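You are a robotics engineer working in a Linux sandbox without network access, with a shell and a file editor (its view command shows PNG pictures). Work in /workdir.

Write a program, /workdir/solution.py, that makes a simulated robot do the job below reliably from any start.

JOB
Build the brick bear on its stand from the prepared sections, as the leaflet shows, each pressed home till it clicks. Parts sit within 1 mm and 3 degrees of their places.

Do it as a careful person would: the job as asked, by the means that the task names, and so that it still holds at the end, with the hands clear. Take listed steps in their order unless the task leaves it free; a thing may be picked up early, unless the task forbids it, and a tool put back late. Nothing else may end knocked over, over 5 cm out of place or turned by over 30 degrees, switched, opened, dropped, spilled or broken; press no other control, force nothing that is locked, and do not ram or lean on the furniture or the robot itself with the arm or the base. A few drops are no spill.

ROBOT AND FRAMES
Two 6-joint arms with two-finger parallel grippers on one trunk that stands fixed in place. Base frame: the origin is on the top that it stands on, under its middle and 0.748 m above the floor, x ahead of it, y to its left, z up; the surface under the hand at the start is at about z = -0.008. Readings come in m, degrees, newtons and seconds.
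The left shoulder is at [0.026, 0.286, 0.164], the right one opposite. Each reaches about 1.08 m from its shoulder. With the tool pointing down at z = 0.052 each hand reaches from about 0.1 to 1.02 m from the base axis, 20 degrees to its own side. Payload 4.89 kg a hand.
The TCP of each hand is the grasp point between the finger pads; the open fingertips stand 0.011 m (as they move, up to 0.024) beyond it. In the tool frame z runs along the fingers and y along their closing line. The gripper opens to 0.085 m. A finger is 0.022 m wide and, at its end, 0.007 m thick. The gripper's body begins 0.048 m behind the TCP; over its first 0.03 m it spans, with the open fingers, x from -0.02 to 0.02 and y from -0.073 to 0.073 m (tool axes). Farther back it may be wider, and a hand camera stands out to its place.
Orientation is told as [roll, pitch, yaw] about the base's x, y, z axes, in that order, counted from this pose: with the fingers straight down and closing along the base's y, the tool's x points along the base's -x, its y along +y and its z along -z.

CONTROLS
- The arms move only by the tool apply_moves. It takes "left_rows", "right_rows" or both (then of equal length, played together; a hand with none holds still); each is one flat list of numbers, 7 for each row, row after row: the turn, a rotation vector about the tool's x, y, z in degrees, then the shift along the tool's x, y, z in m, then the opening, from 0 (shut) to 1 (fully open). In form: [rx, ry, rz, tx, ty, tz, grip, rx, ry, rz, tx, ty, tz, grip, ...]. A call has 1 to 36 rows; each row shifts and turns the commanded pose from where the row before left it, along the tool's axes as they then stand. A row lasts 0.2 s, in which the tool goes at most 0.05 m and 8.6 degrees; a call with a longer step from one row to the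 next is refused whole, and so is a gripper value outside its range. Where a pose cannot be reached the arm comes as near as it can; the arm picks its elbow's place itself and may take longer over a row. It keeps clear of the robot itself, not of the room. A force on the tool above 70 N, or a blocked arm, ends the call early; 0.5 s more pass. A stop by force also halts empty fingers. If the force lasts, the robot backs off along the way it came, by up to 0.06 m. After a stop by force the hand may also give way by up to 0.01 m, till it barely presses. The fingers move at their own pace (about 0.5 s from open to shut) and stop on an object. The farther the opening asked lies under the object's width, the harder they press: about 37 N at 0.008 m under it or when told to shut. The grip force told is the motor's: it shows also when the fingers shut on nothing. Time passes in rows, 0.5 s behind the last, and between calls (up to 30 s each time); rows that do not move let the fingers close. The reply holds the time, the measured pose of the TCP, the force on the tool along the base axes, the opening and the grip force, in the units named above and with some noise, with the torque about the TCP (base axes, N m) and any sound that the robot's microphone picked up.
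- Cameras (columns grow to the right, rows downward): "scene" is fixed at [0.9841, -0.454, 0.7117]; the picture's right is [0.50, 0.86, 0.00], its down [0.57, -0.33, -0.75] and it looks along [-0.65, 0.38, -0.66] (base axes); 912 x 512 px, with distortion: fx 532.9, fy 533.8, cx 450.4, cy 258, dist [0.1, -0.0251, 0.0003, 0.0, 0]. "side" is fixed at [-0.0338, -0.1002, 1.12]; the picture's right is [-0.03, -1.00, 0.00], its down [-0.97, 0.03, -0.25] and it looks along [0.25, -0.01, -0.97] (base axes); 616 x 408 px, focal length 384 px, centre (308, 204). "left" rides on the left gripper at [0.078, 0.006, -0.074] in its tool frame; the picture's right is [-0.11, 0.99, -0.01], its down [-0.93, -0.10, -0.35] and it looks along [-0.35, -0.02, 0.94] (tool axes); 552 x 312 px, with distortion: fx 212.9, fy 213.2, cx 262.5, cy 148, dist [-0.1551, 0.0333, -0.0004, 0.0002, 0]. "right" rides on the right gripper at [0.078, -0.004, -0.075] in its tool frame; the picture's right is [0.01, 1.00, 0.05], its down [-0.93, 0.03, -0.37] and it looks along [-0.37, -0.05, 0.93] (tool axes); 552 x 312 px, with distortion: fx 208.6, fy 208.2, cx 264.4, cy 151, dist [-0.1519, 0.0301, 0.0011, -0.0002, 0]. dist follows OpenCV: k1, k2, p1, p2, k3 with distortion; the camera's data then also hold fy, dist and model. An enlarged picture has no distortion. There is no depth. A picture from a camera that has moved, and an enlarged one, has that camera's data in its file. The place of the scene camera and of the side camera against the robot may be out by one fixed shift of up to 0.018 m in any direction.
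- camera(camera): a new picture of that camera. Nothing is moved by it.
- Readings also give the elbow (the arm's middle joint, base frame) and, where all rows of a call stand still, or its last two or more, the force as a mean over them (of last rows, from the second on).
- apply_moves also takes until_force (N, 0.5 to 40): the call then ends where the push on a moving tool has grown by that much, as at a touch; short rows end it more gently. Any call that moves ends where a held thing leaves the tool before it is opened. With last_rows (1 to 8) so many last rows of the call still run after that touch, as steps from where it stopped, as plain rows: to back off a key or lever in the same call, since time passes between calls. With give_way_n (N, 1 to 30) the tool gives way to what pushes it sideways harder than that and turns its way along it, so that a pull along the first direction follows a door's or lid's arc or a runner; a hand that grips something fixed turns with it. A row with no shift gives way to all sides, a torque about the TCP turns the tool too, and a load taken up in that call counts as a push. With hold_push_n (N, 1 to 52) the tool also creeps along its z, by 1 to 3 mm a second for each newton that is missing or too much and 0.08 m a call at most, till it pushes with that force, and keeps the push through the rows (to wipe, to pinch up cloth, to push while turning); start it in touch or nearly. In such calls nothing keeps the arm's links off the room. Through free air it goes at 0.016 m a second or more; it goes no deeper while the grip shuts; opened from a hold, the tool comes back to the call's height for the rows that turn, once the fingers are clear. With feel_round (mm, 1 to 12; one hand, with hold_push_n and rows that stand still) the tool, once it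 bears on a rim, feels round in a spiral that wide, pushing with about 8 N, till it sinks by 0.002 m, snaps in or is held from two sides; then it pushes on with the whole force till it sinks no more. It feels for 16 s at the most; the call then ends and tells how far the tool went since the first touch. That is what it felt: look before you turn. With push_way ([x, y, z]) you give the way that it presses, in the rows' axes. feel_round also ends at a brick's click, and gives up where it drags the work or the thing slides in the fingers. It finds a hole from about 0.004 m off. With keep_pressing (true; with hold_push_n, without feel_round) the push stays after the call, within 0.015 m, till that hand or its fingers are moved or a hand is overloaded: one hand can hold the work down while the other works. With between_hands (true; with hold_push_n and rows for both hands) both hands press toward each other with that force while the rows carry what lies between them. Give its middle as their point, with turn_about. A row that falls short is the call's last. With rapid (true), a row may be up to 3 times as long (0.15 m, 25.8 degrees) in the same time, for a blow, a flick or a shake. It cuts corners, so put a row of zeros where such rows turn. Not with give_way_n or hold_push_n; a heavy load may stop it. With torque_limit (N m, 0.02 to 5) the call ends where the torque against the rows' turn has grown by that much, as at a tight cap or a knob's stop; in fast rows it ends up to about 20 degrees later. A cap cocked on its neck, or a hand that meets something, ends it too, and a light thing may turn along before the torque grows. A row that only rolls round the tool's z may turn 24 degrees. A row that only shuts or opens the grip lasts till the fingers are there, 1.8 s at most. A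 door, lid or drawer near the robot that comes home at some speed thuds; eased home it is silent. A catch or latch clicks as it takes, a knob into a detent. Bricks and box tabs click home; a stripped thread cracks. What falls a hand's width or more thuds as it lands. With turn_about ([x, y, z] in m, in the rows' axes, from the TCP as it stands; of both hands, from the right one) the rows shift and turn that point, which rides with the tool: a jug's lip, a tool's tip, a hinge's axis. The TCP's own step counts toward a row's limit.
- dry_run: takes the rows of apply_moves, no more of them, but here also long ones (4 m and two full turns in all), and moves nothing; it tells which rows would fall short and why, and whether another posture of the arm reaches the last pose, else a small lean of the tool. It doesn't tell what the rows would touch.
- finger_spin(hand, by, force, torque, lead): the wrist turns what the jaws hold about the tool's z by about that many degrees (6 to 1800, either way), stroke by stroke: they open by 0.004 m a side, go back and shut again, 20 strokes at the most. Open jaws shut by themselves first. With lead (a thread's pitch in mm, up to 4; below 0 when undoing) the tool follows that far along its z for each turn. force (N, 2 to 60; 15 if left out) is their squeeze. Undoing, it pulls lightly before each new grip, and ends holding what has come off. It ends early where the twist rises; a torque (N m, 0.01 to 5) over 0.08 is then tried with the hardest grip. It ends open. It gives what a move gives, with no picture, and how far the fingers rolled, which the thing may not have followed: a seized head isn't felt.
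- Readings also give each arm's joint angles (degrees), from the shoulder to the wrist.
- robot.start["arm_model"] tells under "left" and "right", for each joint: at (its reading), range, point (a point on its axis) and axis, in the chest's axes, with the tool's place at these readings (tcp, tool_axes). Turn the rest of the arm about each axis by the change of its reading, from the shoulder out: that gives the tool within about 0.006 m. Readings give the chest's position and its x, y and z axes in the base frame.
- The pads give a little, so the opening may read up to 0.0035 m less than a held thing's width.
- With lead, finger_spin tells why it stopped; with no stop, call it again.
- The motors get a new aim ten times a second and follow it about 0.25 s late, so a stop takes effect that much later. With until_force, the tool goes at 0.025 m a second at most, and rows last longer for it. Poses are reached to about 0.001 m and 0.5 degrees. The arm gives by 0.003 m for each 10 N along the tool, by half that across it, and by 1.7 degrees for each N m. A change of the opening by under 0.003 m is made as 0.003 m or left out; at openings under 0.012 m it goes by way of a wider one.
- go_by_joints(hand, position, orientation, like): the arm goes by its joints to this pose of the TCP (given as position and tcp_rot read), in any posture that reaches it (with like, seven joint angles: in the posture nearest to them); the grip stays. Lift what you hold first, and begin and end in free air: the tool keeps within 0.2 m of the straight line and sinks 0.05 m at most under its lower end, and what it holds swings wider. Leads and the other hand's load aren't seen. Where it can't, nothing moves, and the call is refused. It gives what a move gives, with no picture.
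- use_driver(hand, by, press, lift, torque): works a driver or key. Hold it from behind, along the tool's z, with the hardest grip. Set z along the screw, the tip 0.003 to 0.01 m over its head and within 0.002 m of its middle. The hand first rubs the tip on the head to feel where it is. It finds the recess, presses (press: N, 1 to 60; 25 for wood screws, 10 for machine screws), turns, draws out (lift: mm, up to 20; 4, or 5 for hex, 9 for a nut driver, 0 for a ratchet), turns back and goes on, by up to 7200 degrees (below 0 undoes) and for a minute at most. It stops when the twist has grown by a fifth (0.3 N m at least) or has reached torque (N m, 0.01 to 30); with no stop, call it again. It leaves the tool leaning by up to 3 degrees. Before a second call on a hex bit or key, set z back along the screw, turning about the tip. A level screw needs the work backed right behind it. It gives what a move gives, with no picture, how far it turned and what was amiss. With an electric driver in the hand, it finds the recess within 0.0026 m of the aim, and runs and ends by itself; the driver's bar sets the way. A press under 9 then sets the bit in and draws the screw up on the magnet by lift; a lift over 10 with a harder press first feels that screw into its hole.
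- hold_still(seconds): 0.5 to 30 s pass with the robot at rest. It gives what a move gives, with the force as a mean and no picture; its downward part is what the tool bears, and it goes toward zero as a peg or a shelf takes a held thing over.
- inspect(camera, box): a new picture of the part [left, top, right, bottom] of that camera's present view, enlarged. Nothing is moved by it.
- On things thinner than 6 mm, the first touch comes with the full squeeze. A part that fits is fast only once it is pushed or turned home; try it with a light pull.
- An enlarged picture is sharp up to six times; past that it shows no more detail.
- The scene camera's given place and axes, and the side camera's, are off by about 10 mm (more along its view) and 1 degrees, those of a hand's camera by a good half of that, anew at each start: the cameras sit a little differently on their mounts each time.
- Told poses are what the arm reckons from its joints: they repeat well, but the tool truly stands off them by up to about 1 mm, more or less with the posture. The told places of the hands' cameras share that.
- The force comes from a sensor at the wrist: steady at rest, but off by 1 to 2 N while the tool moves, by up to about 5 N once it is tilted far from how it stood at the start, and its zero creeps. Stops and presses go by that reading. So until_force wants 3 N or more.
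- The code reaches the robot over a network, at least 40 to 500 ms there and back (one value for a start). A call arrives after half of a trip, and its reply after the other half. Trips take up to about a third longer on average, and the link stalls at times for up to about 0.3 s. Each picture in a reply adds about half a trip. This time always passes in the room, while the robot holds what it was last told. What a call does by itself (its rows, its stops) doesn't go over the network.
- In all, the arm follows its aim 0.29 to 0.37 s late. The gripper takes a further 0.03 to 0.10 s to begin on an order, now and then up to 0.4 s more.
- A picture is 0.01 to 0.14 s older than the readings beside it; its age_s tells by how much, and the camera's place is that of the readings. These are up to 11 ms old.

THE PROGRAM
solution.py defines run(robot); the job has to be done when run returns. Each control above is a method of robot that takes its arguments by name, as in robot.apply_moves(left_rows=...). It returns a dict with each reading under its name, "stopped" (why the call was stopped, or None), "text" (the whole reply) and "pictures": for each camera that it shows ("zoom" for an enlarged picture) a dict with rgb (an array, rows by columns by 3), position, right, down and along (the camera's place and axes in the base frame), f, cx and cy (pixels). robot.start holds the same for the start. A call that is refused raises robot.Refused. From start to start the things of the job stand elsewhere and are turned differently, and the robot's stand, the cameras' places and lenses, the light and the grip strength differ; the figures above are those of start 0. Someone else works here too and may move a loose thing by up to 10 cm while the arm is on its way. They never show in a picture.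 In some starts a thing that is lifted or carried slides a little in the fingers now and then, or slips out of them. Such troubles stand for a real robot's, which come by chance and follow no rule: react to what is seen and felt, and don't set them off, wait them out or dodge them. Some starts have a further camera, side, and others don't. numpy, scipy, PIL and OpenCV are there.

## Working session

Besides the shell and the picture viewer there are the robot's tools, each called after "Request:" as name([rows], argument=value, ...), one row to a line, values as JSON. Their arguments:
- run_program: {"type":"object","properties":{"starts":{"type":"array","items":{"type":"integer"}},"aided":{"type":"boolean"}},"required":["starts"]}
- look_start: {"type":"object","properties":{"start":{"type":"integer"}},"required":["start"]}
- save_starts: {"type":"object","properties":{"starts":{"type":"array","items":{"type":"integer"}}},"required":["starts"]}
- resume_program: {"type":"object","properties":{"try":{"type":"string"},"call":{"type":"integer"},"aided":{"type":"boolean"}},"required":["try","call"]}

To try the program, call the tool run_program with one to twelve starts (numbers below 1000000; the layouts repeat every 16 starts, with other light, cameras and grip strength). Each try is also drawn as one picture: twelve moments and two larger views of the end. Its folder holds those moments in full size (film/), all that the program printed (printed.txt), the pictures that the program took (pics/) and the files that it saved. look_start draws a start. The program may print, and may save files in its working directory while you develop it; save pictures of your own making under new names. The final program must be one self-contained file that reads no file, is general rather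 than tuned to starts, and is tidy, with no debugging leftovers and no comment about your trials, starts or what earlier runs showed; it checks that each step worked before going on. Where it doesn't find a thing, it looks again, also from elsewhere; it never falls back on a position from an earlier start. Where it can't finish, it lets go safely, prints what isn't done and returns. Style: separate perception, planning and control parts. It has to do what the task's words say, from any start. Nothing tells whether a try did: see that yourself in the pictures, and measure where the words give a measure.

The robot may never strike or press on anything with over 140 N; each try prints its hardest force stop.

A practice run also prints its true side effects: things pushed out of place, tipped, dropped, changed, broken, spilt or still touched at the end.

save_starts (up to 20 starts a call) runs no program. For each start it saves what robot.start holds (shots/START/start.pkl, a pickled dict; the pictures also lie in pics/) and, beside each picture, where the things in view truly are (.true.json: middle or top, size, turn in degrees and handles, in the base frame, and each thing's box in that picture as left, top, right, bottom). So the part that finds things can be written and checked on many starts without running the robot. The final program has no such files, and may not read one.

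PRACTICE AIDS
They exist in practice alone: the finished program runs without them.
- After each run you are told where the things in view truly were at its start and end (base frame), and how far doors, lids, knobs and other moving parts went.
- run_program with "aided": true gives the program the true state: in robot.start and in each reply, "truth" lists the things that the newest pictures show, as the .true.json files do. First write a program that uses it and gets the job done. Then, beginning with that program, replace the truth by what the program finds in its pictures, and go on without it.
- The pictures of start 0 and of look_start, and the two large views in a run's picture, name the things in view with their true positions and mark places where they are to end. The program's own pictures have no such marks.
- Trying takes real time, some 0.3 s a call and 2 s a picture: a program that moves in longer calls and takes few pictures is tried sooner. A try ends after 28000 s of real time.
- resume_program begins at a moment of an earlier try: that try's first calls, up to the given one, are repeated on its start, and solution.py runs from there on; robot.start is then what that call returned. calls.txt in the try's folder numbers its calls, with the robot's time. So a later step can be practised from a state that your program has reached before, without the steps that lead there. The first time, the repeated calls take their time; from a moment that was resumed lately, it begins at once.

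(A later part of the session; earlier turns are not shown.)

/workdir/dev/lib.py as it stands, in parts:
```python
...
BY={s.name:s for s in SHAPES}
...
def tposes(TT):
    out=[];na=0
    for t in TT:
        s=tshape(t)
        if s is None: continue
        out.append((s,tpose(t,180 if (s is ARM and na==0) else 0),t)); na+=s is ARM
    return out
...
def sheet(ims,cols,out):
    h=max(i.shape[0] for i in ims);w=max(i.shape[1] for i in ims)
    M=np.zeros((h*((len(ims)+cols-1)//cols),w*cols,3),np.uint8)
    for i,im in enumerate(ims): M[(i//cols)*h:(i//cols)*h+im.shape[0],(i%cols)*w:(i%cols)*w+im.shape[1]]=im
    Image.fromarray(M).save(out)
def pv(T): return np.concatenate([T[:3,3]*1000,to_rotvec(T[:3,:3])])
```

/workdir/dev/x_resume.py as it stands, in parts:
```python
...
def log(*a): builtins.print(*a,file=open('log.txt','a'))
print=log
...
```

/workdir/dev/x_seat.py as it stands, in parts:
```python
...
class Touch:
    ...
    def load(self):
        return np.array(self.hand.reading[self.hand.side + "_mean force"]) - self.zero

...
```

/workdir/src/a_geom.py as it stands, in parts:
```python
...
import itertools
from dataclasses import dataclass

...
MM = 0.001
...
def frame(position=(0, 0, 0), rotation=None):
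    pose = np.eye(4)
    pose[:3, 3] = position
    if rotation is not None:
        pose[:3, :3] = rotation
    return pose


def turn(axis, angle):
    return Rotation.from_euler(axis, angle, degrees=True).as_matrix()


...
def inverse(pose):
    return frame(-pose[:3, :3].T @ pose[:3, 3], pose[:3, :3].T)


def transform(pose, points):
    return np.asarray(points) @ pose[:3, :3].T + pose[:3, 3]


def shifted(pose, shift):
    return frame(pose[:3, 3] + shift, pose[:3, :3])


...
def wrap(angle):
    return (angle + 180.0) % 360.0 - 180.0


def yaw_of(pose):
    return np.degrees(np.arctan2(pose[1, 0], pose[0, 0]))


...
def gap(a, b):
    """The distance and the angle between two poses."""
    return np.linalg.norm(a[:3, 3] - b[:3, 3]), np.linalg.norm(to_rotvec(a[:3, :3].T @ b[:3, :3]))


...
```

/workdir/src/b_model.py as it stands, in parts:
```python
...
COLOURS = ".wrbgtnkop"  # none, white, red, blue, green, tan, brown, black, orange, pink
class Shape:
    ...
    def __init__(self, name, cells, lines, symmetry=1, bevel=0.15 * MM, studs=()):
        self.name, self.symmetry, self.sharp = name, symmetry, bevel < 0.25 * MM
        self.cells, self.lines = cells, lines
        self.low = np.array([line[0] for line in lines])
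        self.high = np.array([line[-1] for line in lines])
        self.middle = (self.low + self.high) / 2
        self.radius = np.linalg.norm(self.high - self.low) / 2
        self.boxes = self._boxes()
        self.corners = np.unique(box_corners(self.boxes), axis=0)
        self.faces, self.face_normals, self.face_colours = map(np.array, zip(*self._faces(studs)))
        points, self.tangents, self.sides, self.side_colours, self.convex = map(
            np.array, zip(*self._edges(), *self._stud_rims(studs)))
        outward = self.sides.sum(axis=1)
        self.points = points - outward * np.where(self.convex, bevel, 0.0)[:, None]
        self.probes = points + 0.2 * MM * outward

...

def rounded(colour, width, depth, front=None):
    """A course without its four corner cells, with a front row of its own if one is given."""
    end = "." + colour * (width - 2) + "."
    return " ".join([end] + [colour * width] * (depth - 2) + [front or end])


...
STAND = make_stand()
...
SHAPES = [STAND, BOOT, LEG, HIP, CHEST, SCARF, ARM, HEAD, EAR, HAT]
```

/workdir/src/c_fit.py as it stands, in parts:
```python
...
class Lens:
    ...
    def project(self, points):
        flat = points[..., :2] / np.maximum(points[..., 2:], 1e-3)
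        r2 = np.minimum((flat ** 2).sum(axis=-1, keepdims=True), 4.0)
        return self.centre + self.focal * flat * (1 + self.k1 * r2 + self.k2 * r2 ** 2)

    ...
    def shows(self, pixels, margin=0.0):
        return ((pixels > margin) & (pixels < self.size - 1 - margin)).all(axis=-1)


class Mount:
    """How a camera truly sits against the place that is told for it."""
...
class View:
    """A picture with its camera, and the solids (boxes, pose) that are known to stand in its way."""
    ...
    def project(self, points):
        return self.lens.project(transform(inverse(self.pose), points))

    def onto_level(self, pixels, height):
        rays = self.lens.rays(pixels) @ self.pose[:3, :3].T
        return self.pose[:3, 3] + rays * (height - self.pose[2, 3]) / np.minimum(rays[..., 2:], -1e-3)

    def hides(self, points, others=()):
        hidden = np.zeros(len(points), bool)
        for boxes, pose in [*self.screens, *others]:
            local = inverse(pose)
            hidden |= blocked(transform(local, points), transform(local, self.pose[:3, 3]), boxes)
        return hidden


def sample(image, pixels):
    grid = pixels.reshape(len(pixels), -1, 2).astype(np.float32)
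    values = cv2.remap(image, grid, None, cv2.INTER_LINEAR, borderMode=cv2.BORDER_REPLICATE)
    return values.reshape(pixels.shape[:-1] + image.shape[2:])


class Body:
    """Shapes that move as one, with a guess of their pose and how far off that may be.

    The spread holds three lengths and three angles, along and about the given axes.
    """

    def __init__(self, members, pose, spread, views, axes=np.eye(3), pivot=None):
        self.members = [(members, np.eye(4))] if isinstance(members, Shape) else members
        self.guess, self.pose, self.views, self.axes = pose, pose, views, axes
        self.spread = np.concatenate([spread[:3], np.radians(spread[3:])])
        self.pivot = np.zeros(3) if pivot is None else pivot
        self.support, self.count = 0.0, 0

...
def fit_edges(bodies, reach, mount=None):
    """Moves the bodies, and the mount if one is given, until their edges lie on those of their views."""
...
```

View /tmp/a.png

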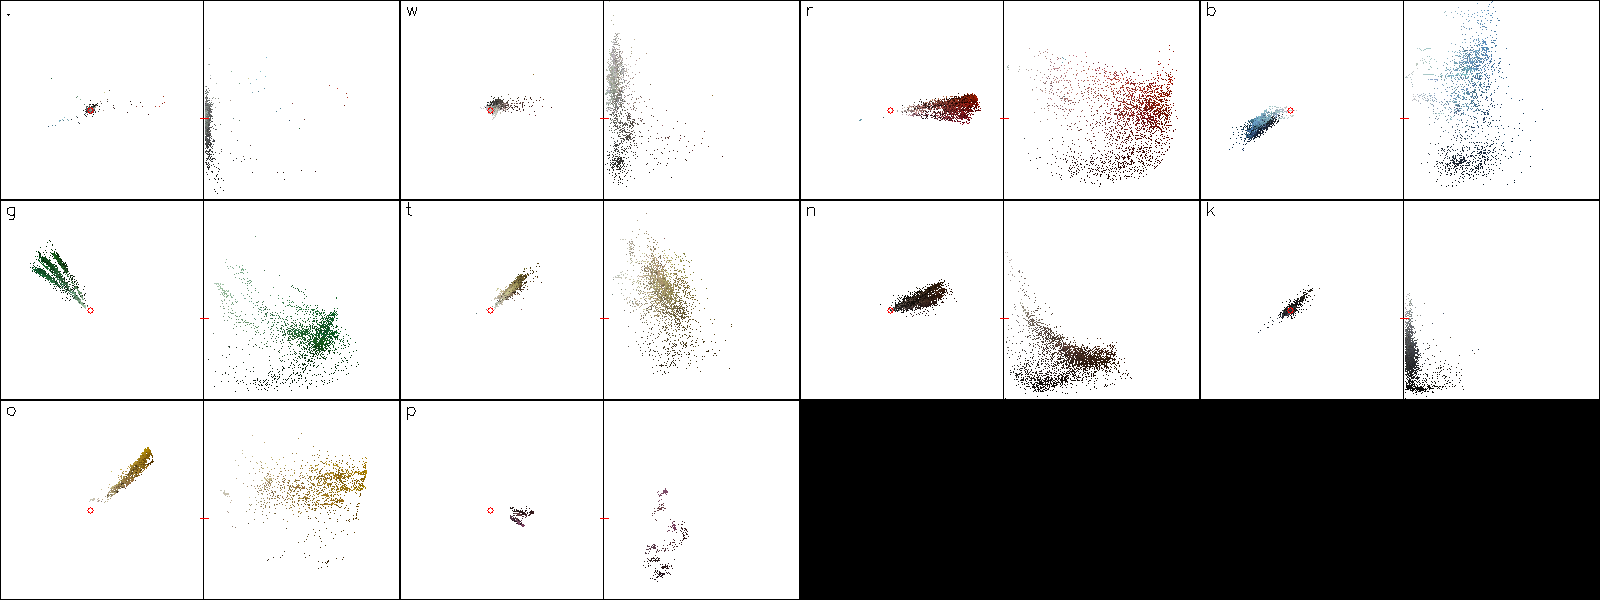

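```bash
cd /workdir && python3 - <<'E'
s=open('src/b_model.py').read()
s=s.replace("""        self.cells, self.lines = cells, lines
""","""        self.cells, self.lines, self.members = cells, lines, [(self, np.eye(4))]
""")
s=s.replace('''def rounded(colour''','''class Assembly:
    """Shapes that are joined, each with its place. It can be looked for like a single shape."""
    name, symmetry = "bear", 1

    def __init__(self, members):
        self.members = members
        self.corners = np.vstack([transform(place, shape.corners) for shape, place in members])
        self.faces = np.vstack([transform(place, shape.faces) for shape, place in members])
        self.face_normals = np.vstack([shape.face_normals @ place[:3, :3].T for shape, place in members])
        self.face_colours = np.concatenate([shape.face_colours for shape, _ in members])
        self.boxes = np.vstack([np.sort(transform(place, shape.boxes), axis=1) for shape, place in members])
        self.low, self.high = self.corners.min(axis=0), self.corners.max(axis=0)
        self.middle = (self.low + self.high) / 2


def rounded(colour''')
open('src/b_model.py','w').write(s)
s=open('src/c_fit.py').read()
s=s.replace('''    def __init__(self, members, pose, spread, views, axes=np.eye(3), pivot=None):
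        self.members = [(members, np.eye(4))] if isinstance(members, Shape) else members
''','''    def __init__(self, shape, pose, spread, views, axes=np.eye(3), pivot=None):
        self.shape, self.members = shape, shape.members
''').replace('"""Shapes that move as one, with a guess of their pose and how far off that may be.','"""A shape or an assembly, with a guess of its pose and how far off that may be.')
open('src/c_fit.py','w').write(s)
E
cat > src/d_find.py <<'E'


# ======================================================================================
# Perception: finding things on the table
# ======================================================================================

# The bricks' colours as shares of the grey table's red, green and blue, in the order of COLOURS.
TINTS = np.array([(1, 1, 1), (1.45, 1.42, 1.37), (1.15, 0.22, 0.21), (0.85, 1.22, 1.5), (0.2, 0.78, 0.32),
                  (1.35, 1.22, 0.83), (0.52, 0.3, 0.21), (0.5, 0.5, 0.5), (1.4, 1.04, 0.2), (1.3, 0.8, 0.92)])
SHADES = {1.0: 0.6, 0.65: 0.15, 0.42: 0.15, 0.27: 0.1}
GLARES = {0.0: 0.6, 0.35: 0.2, 0.6: 0.1, 0.9: 0.06, 1.3: 0.04}
ON_TABLE = [4 * MM, 4 * MM, 0.5 * MM, 0.1, 0.1, 6]


def colour_features(tints):
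    """Two coordinates of hue and saturation, and the logarithm of the brightness."""
    red, green, blue = np.moveaxis(tints, -1, 0)
    bright = tints.max(axis=-1) + 0.1
    return (red - (green + blue) / 2) / bright, 0.866 * (green - blue) / bright, np.log(bright)


def colour_evidence(tints):
    """For each colour and pixel, how much likelier that colour is than anything at all, as a logarithm."""
    a, b, bright = colour_features(tints)

    def density(tint, hue_spread, bright_spread):
        a0, b0, bright0 = map(float, colour_features(tint))
        hue_spread += 0.16 * float(np.hypot(a0, b0))
        distance = ((a - a0) ** 2 + (b - b0) ** 2) / hue_spread ** 2 + ((bright - bright0) / bright_spread) ** 2
        return np.exp(-np.minimum(distance, 60) / 2) / (hue_spread ** 2 * bright_spread)

    table = 0.8 * density(TINTS[0], 0.025, 0.06) + 0.2 * density(0.75 * TINTS[0], 0.035, 0.3)
    bricks = [sum(p * q * density(np.hypot(shade * tint, shade * glare), 0.04, 0.18)
                  for shade, p in SHADES.items() for glare, q in GLARES.items()) for tint in TINTS[1:]]
    anything = 0.7 * table + 0.033 * sum(bricks) + 0.02
    return np.log(np.array([anything] + bricks) / anything * 0.95 + 0.05).astype(np.float32)


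class Patch:
    """A square of the table as a view shows it, laid out flat: columns run along x and rows along y."""

    def __init__(self, view, centre, half, grain):
        self.view, self.grain, self.corner = view, grain, centre - (half, half, 0)
        size = int(2 * half / grain) + 1
        points = self.point(np.dstack(np.meshgrid(range(size), range(size))))
        ahead, pixels = transform(inverse(view.pose), points)[..., 2], view.project(points)
        self.seen = view.lens.shows(pixels) & (ahead > 0.03)
        self.seen[self.seen] = ~view.hides(points[self.seen])
        blur = 0.35 * grain * view.lens.focal[0] / max(ahead.mean(), 0.1)
        rgb = sample(cv2.GaussianBlur(view.rgb, (0, 0), blur), pixels)
        self.tints = rgb / (np.median(rgb[self.seen], axis=0) + 1e-3) if self.seen.any() else rgb

    @cached_property
    def evidence(self):
        return colour_evidence(self.tints) * self.seen

    def point(self, cells):
        return self.corner + self.grain * np.asarray(cells) @ np.eye(2, 3)

    def cell(self, points):
        """Where the line of sight through each point meets the patch."""
        eye = self.view.pose[:3, 3]
        flat = eye + (points - eye) * (self.corner[2] - eye[2]) / np.minimum(points[..., 2:] - eye[2], -0.03)
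        return (flat - self.corner)[..., :2] / self.grain

    def drawing(self, shape, pose):
        """The colour that each cell would show if the shape stood at the pose."""
        towards = transform(inverse(pose), self.view.pose[:3, 3]) - shape.faces.mean(axis=1)
        facing = np.flatnonzero((towards * shape.face_normals).sum(axis=1) > 0)
        facing = facing[np.lexsort([-np.linalg.norm(towards[facing], axis=1),
                                    np.round(shape.faces[facing].mean(axis=1) @ pose[2, :3], 4)])]
        outlines = np.round(16 * self.cell(transform(pose, shape.faces[facing]))).astype(np.int32)
        drawing = np.zeros(2 * np.array(self.seen.shape), np.uint8)
        for outline, colour in zip(outlines, shape.face_colours[facing].tolist()):
            cv2.fillConvexPoly(drawing, outline, colour, shift=3)
        return drawing[::2, ::2]

    def likeness(self, shape, pose):
        """The evidence of the colours for a shape at a pose, in all and for each cell."""
        drawing = self.drawing(shape, pose)
        total = np.take_along_axis(self.evidence, drawing[None], axis=0).sum()
        return total, total / max(np.count_nonzero(drawing), 1)

    def slide(self, shape, pose):
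        """Shifts a shape to where its colours agree best, while it still covers the patch's centre."""
        middle = (np.array(self.seen.shape) - 1) / 2
        for _ in range(2):
            pose = shifted(pose, self.point(middle) - self.point(self.cell(transform(pose, shape.middle))))
        drawing = self.drawing(shape, pose)
        left, top, width, height = cv2.boundingRect(drawing)
        if not width:
            return -np.inf, pose
        drawing = drawing[top:top + height, left:left + width]
        low = np.maximum(middle - (width, height), 0).astype(int)
        window = self.evidence[:, low[1]:len(self.seen) - low[1], low[0]:len(self.seen) - low[0]]
        scores = sum(cv2.matchTemplate(window[colour], np.float32(drawing == colour), cv2.TM_CCORR)
                     for colour in np.unique(drawing) if colour)
        _, best, _, place = cv2.minMaxLoc(scores)
        return best, shifted(pose, self.point(low + place) - self.point((left, top)))

    def coloured(self):
        a, b, bright = colour_features(cv2.GaussianBlur(self.tints, (0, 0), 1.0))
        return np.uint8((np.hypot(a, b) > 0.12) & (bright > -1.2) & self.seen)


def resting_poses(shape, level, any_face=False):
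    """The ways in which a shape can lie on the table, in steps of its turn."""
    faces = [("x", 0)] + any_face * [("x", 90), ("x", -90), ("y", 90), ("y", -90), ("x", 180)]
    for axis, angle in faces:
        height = level - (shape.corners @ turn(axis, angle)[2]).min()
        for yaw in range(0, 360 if angle else 360 // shape.symmetry, 10):
            yield frame((0, 0, height), turn("z", yaw) @ turn(axis, angle))


def convincing(body, likeness):
    return body.support > 0.5 and likeness > 0.3 and body.support + 0.1 * likeness > 0.72


def identify(view, spot, shapes, spread=ON_TABLE, any_face=False):
    """Which of the shapes lies at a spot of the table, as a fitted body, or None."""
    patch = Patch(view, spot, 0.06 + max(shape.high[2] for shape in shapes) + 0.02 * len(shapes[:2]), 1.5 * MM)
    guesses = sorted(((*patch.slide(shape, pose), shape) for shape in shapes
                      for pose in resting_poses(shape, spot[2], any_face)), key=lambda guess: -guess[0])
    tried = []
    for score, pose, shape in guesses:
        if len(tried) == 5 or score < 0.6 * guesses[0][0] or score <= 0:
            break
        if all(body.shape is not shape or gap(body.pose, pose)[1] > 14 for body in tried):
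            tried.append(fit_edges([Body(shape, pose, spread, [view])], 4 * MM))
    rated = [(body, *patch.likeness(body.shape, body.pose)) for body in tried]
    rated = [(total * body.support, body) for body, total, likeness in rated if convincing(body, likeness)]
    return max(rated, key=lambda pair: pair[0])[1] if rated else None


def find_leaflet_foot(view, level):
    """The ends of the nearest long printed line that runs across in front of the robot, or None."""
    patch = Patch(view, np.array([0.8, 0, level]), 0.45, 2 * MM)
    grey = cv2.blur(np.log(patch.tints.mean(axis=2) + 0.05), (1, 5))
    dark = cv2.morphologyEx(grey, cv2.MORPH_BLACKHAT, np.ones((1, 7))) * cv2.erode(np.uint8(patch.seen), np.ones((9, 9)))
    marks = np.argwhere((dark > 0.06) & (dark == cv2.dilate(dark, np.ones((1, 5)))))
    points, lines = patch.point(marks[:, ::-1]), []
    for yaw in np.arange(-25, 25, 0.5):
        ahead, across, _ = (points @ turn("z", yaw)).T
        counts = np.convolve(np.histogram(ahead, 600, (0, 600 * patch.grain))[0], np.ones(3), "same")
        for index in np.flatnonzero(counts * patch.grain > 0.24):
            distance = (index + 0.5) * patch.grain
            along = np.sort(across[np.abs(ahead - distance) < 1.5 * patch.grain])
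            runs = np.split(along, np.flatnonzero(np.diff(along) > 8 * MM) + 1)
            along = np.concatenate([[]] + [run for run in runs if len(run) > 10])
            if len(along) * patch.grain > 0.22:
                ends = np.array([(distance, along[0], level), (distance, along[-1], level)]) @ turn("z", yaw).T
                lines.append((ends[:, 0].mean() - 0.1 * len(along) * patch.grain, ends))
    return min(lines, key=lambda line: line[0])[1] if lines else None
E
sed -i 's/^from dataclasses import dataclass$/from dataclasses import dataclass\nfrom functools import cached_property/' src/a_geom.py
cat > dev/t_id.py <<'E'
exec(open('/workdir/dev/lib.py').read())
MO=pickle.load(open('dev/mounts.pkl','rb')); _,items=pickle.load(open('dev/col.pkl','rb')); rng=np.random.default_rng(0); bad=[];n=0;t0=time.time()
for f,M in MO.items():
    if '007' in f: continue
    d=pickle.load(open(f,'rb')); lf=[t for t in d['truth'] if t['name']=='leaflet'][0]; z=tposes(d['truth'])[0][1][2,3]
    print(f,lf['centre'],lf['size'],lf['yaw'], 'front x %.3f'%(lf['centre'][0]-lf['size'][1]/2))
    for p in [p for p in d['pics'] if p['tag']=='survey' and p['position'][0]>.3]:
        m=Mount(); m.error=M[p['hand']]; e=find_leaflet_foot(View(p,m),z)
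        print('   ',np.round(p['position'][:2],2),None if e is None else (np.round(e.mean(0)[:2],3).tolist(),round(np.linalg.norm(e[1]-e[0]),3),round(np.degrees(np.arctan2(*(e[0]-e[1])[1::-1])),1)))
    for ff,k,name,T in items[::2]:
        if ff!=f: continue
        p=d['pics'][k]; m=Mount(); m.error=M[p['hand']]; v=View(p,m); s=BY[name]
        spot=v.onto_level(v.project(transform(T,s.middle+(np.array([0,-.042,.008]) if s is STAND else 0))),z)+np.append(rng.normal(0,.002,2),0)
        b=identify(v,spot,SHAPES); n+=1
        ok=b and b.shape is s and gap(b.pose,T)[0]<3*MM and abs(wrap((yaw_of(b.pose)-yaw_of(T))*s.symmetry))<4*s.symmetry
        if not ok:
            print('  BAD',p['tag'],name,b and (b.shape.name,pv(inverse(T)@b.pose),b.support))
            c=v.project(transform(T,s.middle)); bad.append(cv2.resize(cv2.getRectSubPix(p['rgb'],(120,120),tuple(map(float,c))),(200,200)))
print(n,len(bad),(time.time()-t0)/n)
if bad: sheet(bad,8,'/tmp/a.png')
E
python3 dev/t_id.py
```

```text
runs/006_start1/data.pkl [0.604, -0.033, 0.132] [0.426, 0.195, 0.269] -93.0 front x 0.506
    [0.34 0.24] ([0.504, -0.033], np.float64(0.427), np.float64(-93.0))
    [ 0.34 -0.01] ([0.504, -0.039], np.float64(0.411), np.float64(-93.0))
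    [ 0.34 -0.24] ([0.504, -0.03], np.float64(0.421), np.float64(-93.0))
    [0.34 0.01] ([0.506, -0.032], np.float64(0.421), np.float64(-93.0))
  BAD fixed arm None
  BAD survey2 arm None
  BAD ('obl', {'name': 'weighted stand', 'centre': [0.325, -0.065, 0.006], 'size': [0.128, 0.096, 0.018], 'yaw': 173.0, 'tilt': 0, 'foot_top_z': [-0.003, 0.015]}) stand None
runs/006_start10/data.pkl [0.632, 0.109, 0.129] [0.424, 0.194, 0.268] -96.0 front x 0.535
    [0.34 0.26] ([0.534, 0.118], np.float64(0.422), np.float64(-96.0))
    [0.34 0.  ] ([0.532, 0.115], np.float64(0.42), np.float64(-96.0))
    [ 0.34 -0.25] ([0.535, 0.128], np.float64(0.422), np.float64(-96.0))
    [0.34 0.  ] ([0.537, 0.124], np.float64(0.426), np.float64(-96.0))
  BAD survey2 ear None
  BAD survey2 ear None
  BAD survey2 leg None
  BAD survey2 ear None
  BAD ('obl', {'name': 'brick bear ear', 'centre': [0.317, 0.111, 0.004], 'size': [0.024, 0.016, 0.019], 'yaw': 90.0, 'tilt': 0, 'foot_top_z': [-0.005, 0.014]}) ear None
  BAD survey2 ear None
  BAD ('obl', {'name': 'brick bear leg', 'centre': [0.327, -0.004, 0.005], 'size': [0.032, 0.032, 0.021], 'yaw': 0.0, 'tilt': 0, 'foot_top_z': [-0.005, 0.016]}) leg None
runs/006_start11/data.pkl [0.618, 0.067, 0.129] [0.421, 0.193, 0.266] -86.0 front x 0.521
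    [0.34 0.24] ([0.518, 0.06], np.float64(0.429), np.float64(-86.5))
    [ 0.34 -0.01] ([0.518, 0.059], np.float64(0.423), np.float64(-86.5))
    [ 0.33 -0.25] ([0.519, 0.05], np.float64(0.417), np.float64(-86.0))
    [0.33 0.  ] ([0.52, 0.056], np.float64(0.429), np.float64(-86.0))
  BAD fixed arm None
  BAD fixed ear ('ear', array([ 0.11, -0.17,  0.04, -0.  , -0.  , -5.24]), np.float64(0.7216218748204564))
  BAD survey2 head ('head', array([   0.07,   -0.02,   -0.1 ,   -0.01,   -0.02, -179.82]), np.float64(0.6692925224844585))
  BAD survey2 head ('head', array([  -0.14,   -0.42,    0.78,   -0.01,   -0.02, -179.86]), np.float64(0.7188347057845367))
runs/006_start13/data.pkl [0.569, 0.088, 0.121] [0.39, 0.179, 0.247] -84.0 front x 0.479
    [0.33 0.25] ([0.476, 0.072], np.float64(0.394), np.float64(-84.0))
    [0.33 0.  ] ([0.478, 0.076], np.float64(0.39), np.float64(-84.0))
    [ 0.34 -0.25] ([0.476, 0.079], np.float64(0.392), np.float64(-84.5))
    [0.34 0.  ] ([0.476, 0.077], np.float64(0.392), np.float64(-84.0))
  BAD fixed arm ('arm', array([-0.14,  0.33,  0.05, -0.  ,  0.  , -4.18]), np.float64(0.7800054469717751))
  BAD fixed ear ('ear', array([-0.2 , -0.09,  0.07, -0.  ,  0.  ,  4.02]), np.float64(0.8139020000185799))
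runs/006_start15/data.pkl [0.598, -0.124, 0.128] [0.407, 0.187, 0.257] -90.0 front x 0.504
    [0.34 0.25] ([0.502, -0.097], np.float64(0.47), np.float64(-89.5))
    [0.34 0.  ] ([0.503, -0.125], np.float64(0.41), np.float64(-90.0))
    [ 0.34 -0.25] ([0.504, -0.128], np.float64(0.416), np.float64(-89.5))
    [ 0.34 -0.  ] ([0.504, -0.127], np.float64(0.406), np.float64(-89.5))
  BAD ('obl', {'name': 'brick bear leg', 'centre': [0.32, 0.109, 0.01], 'size': [0.032, 0.032, 0.021], 'yaw': -71.0, 'tilt': 0, 'foot_top_z': [-0.001, 0.02]}) leg None
  BAD ('obl', {'name': 'brick bear leg', 'centre': [0.268, 0.018, 0.01], 'size': [0.032, 0.032, 0.021], 'yaw': 153.0, 'tilt': 0, 'foot_top_z': [-0.001, 0.02]}) leg None
runs/006_start2/data.pkl [0.66, -0.031, 0.124] [0.392, 0.18, 0.248] -85.0 front x 0.570
    [0.34 0.25] ([0.567, -0.031], np.float64(0.379), np.float64(-86.0))
    [ 0.34 -0.  ] ([0.568, -0.044], np.float64(0.385), np.float64(-85.5))
    [ 0.34 -0.25] ([0.569, -0.034], np.float64(0.393), np.float64(-86.0))
    [ 0.34 -0.  ] ([0.567, -0.038], np.float64(0.385), np.float64(-86.0))
  BAD fixed leg None
  BAD fixed head ('head', array([ -0.03,  -0.26,  -0.09,  -0.  ,   0.01, 179.89]), np.float64(0.6809577424042235))
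  BAD survey2 hip piece None
  BAD survey2 head ('head', array([  0.  ,  -0.03,  -0.04,  -0.  ,  -0.01, 179.93]), np.float64(0.720012532181423))
  BAD survey2 arm None
  BAD ('obl', {'name': 'weighted stand', 'centre': [0.246, 0.157, 0.009], 'size': [0.128, 0.096, 0.018], 'yaw': 17.0, 'tilt': 0, 'foot_top_z': [0.0, 0.018]}) stand None
  BAD ('obl', {'name': 'weighted stand', 'centre': [0.246, 0.157, 0.009], 'size': [0.128, 0.096, 0.018], 'yaw': 17.0, 'tilt': 0, 'foot_top_z': [0.0, 0.018]}) ear None
  BAD ('obl', {'name': 'weighted stand', 'centre': [0.246, 0.157, 0.009], 'size': [0.128, 0.096, 0.018], 'yaw': 17.0, 'tilt': 0, 'foot_top_z': [0.0, 0.018]}) ear None
runs/006_start4/data.pkl [0.623, -0.036, 0.129] [0.437, 0.201, 0.276] -89.0 front x 0.522
    [0.34 0.25] ([0.52, -0.044], np.float64(0.44), np.float64(-89.0))
    [0.34 0.  ] ([0.52, -0.043], np.float64(0.442), np.float64(-89.0))
    [ 0.34 -0.25] ([0.522, -0.038], np.float64(0.44), np.float64(-89.0))
    [ 0.34 -0.  ] ([0.522, -0.053], np.float64(0.466), np.float64(-89.0))
  BAD fixed arm None
  BAD fixed ear None
  BAD survey2 ear None
runs/006_start7/data.pkl [0.656, -0.01, 0.125] [0.409, 0.188, 0.259] -93.0 front x 0.562
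    [0.34 0.25] ([0.56, -0.006], np.float64(0.409), np.float64(-93.5))
    [0.34 0.  ] ([0.56, -0.004], np.float64(0.405), np.float64(-93.5))
    [ 0.34 -0.25] ([0.56, -0.006], np.float64(0.405), np.float64(-93.5))
    [ 0.34 -0.  ] ([0.56, -0.004], np.float64(0.409), np.float64(-93.5))
  BAD ('obl', {'name': 'weighted stand', 'centre': [0.318, 0.004, 0.005], 'size': [0.128, 0.096, 0.018], 'yaw': -103.0, 'tilt': 0, 'foot_top_z': [-0.004, 0.013]}) stand None
  BAD ('obl', {'name': 'weighted stand', 'centre': [0.318, 0.004, 0.005], 'size': [0.128, 0.096, 0.018], 'yaw': -103.0, 'tilt': 0, 'foot_top_z': [-0.004, 0.013]}) stand None
  BAD ('obl', {'name': 'weighted stand', 'centre': [0.318, 0.004, 0.005], 'size': [0.128, 0.096, 0.018], 'yaw': -103.0, 'tilt': 0, 'foot_top_z': [-0.004, 0.013]}) stand None
  BAD survey2 ear None
213 33 0.28131203248467246
```

View /tmp/a.png

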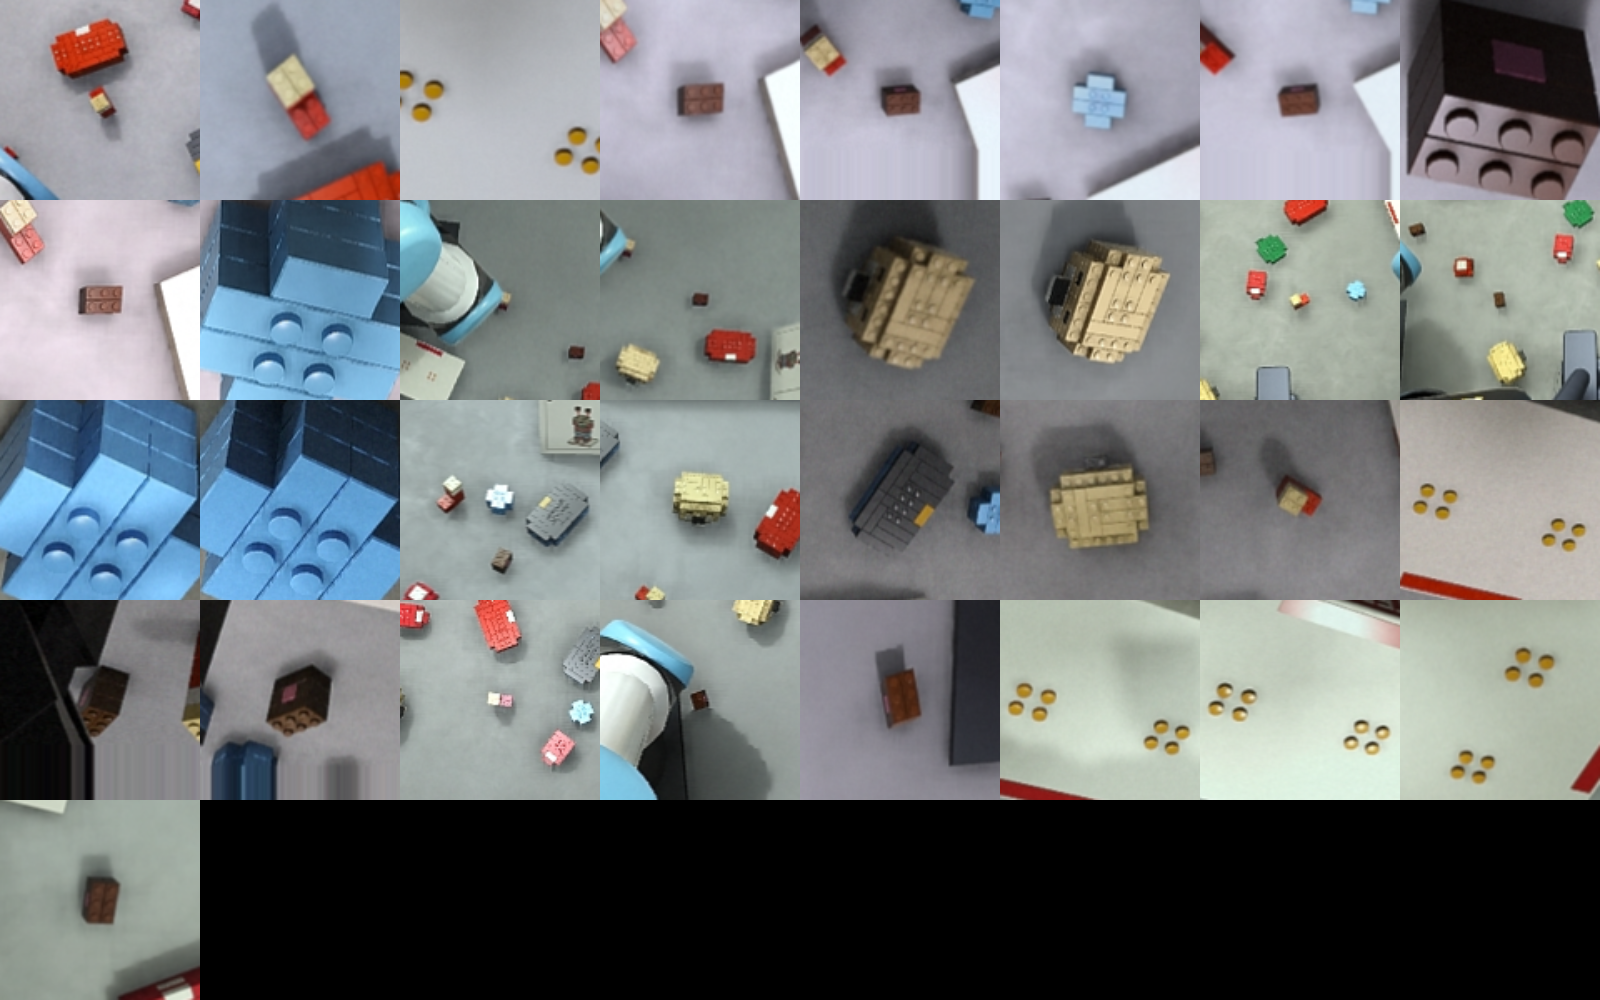

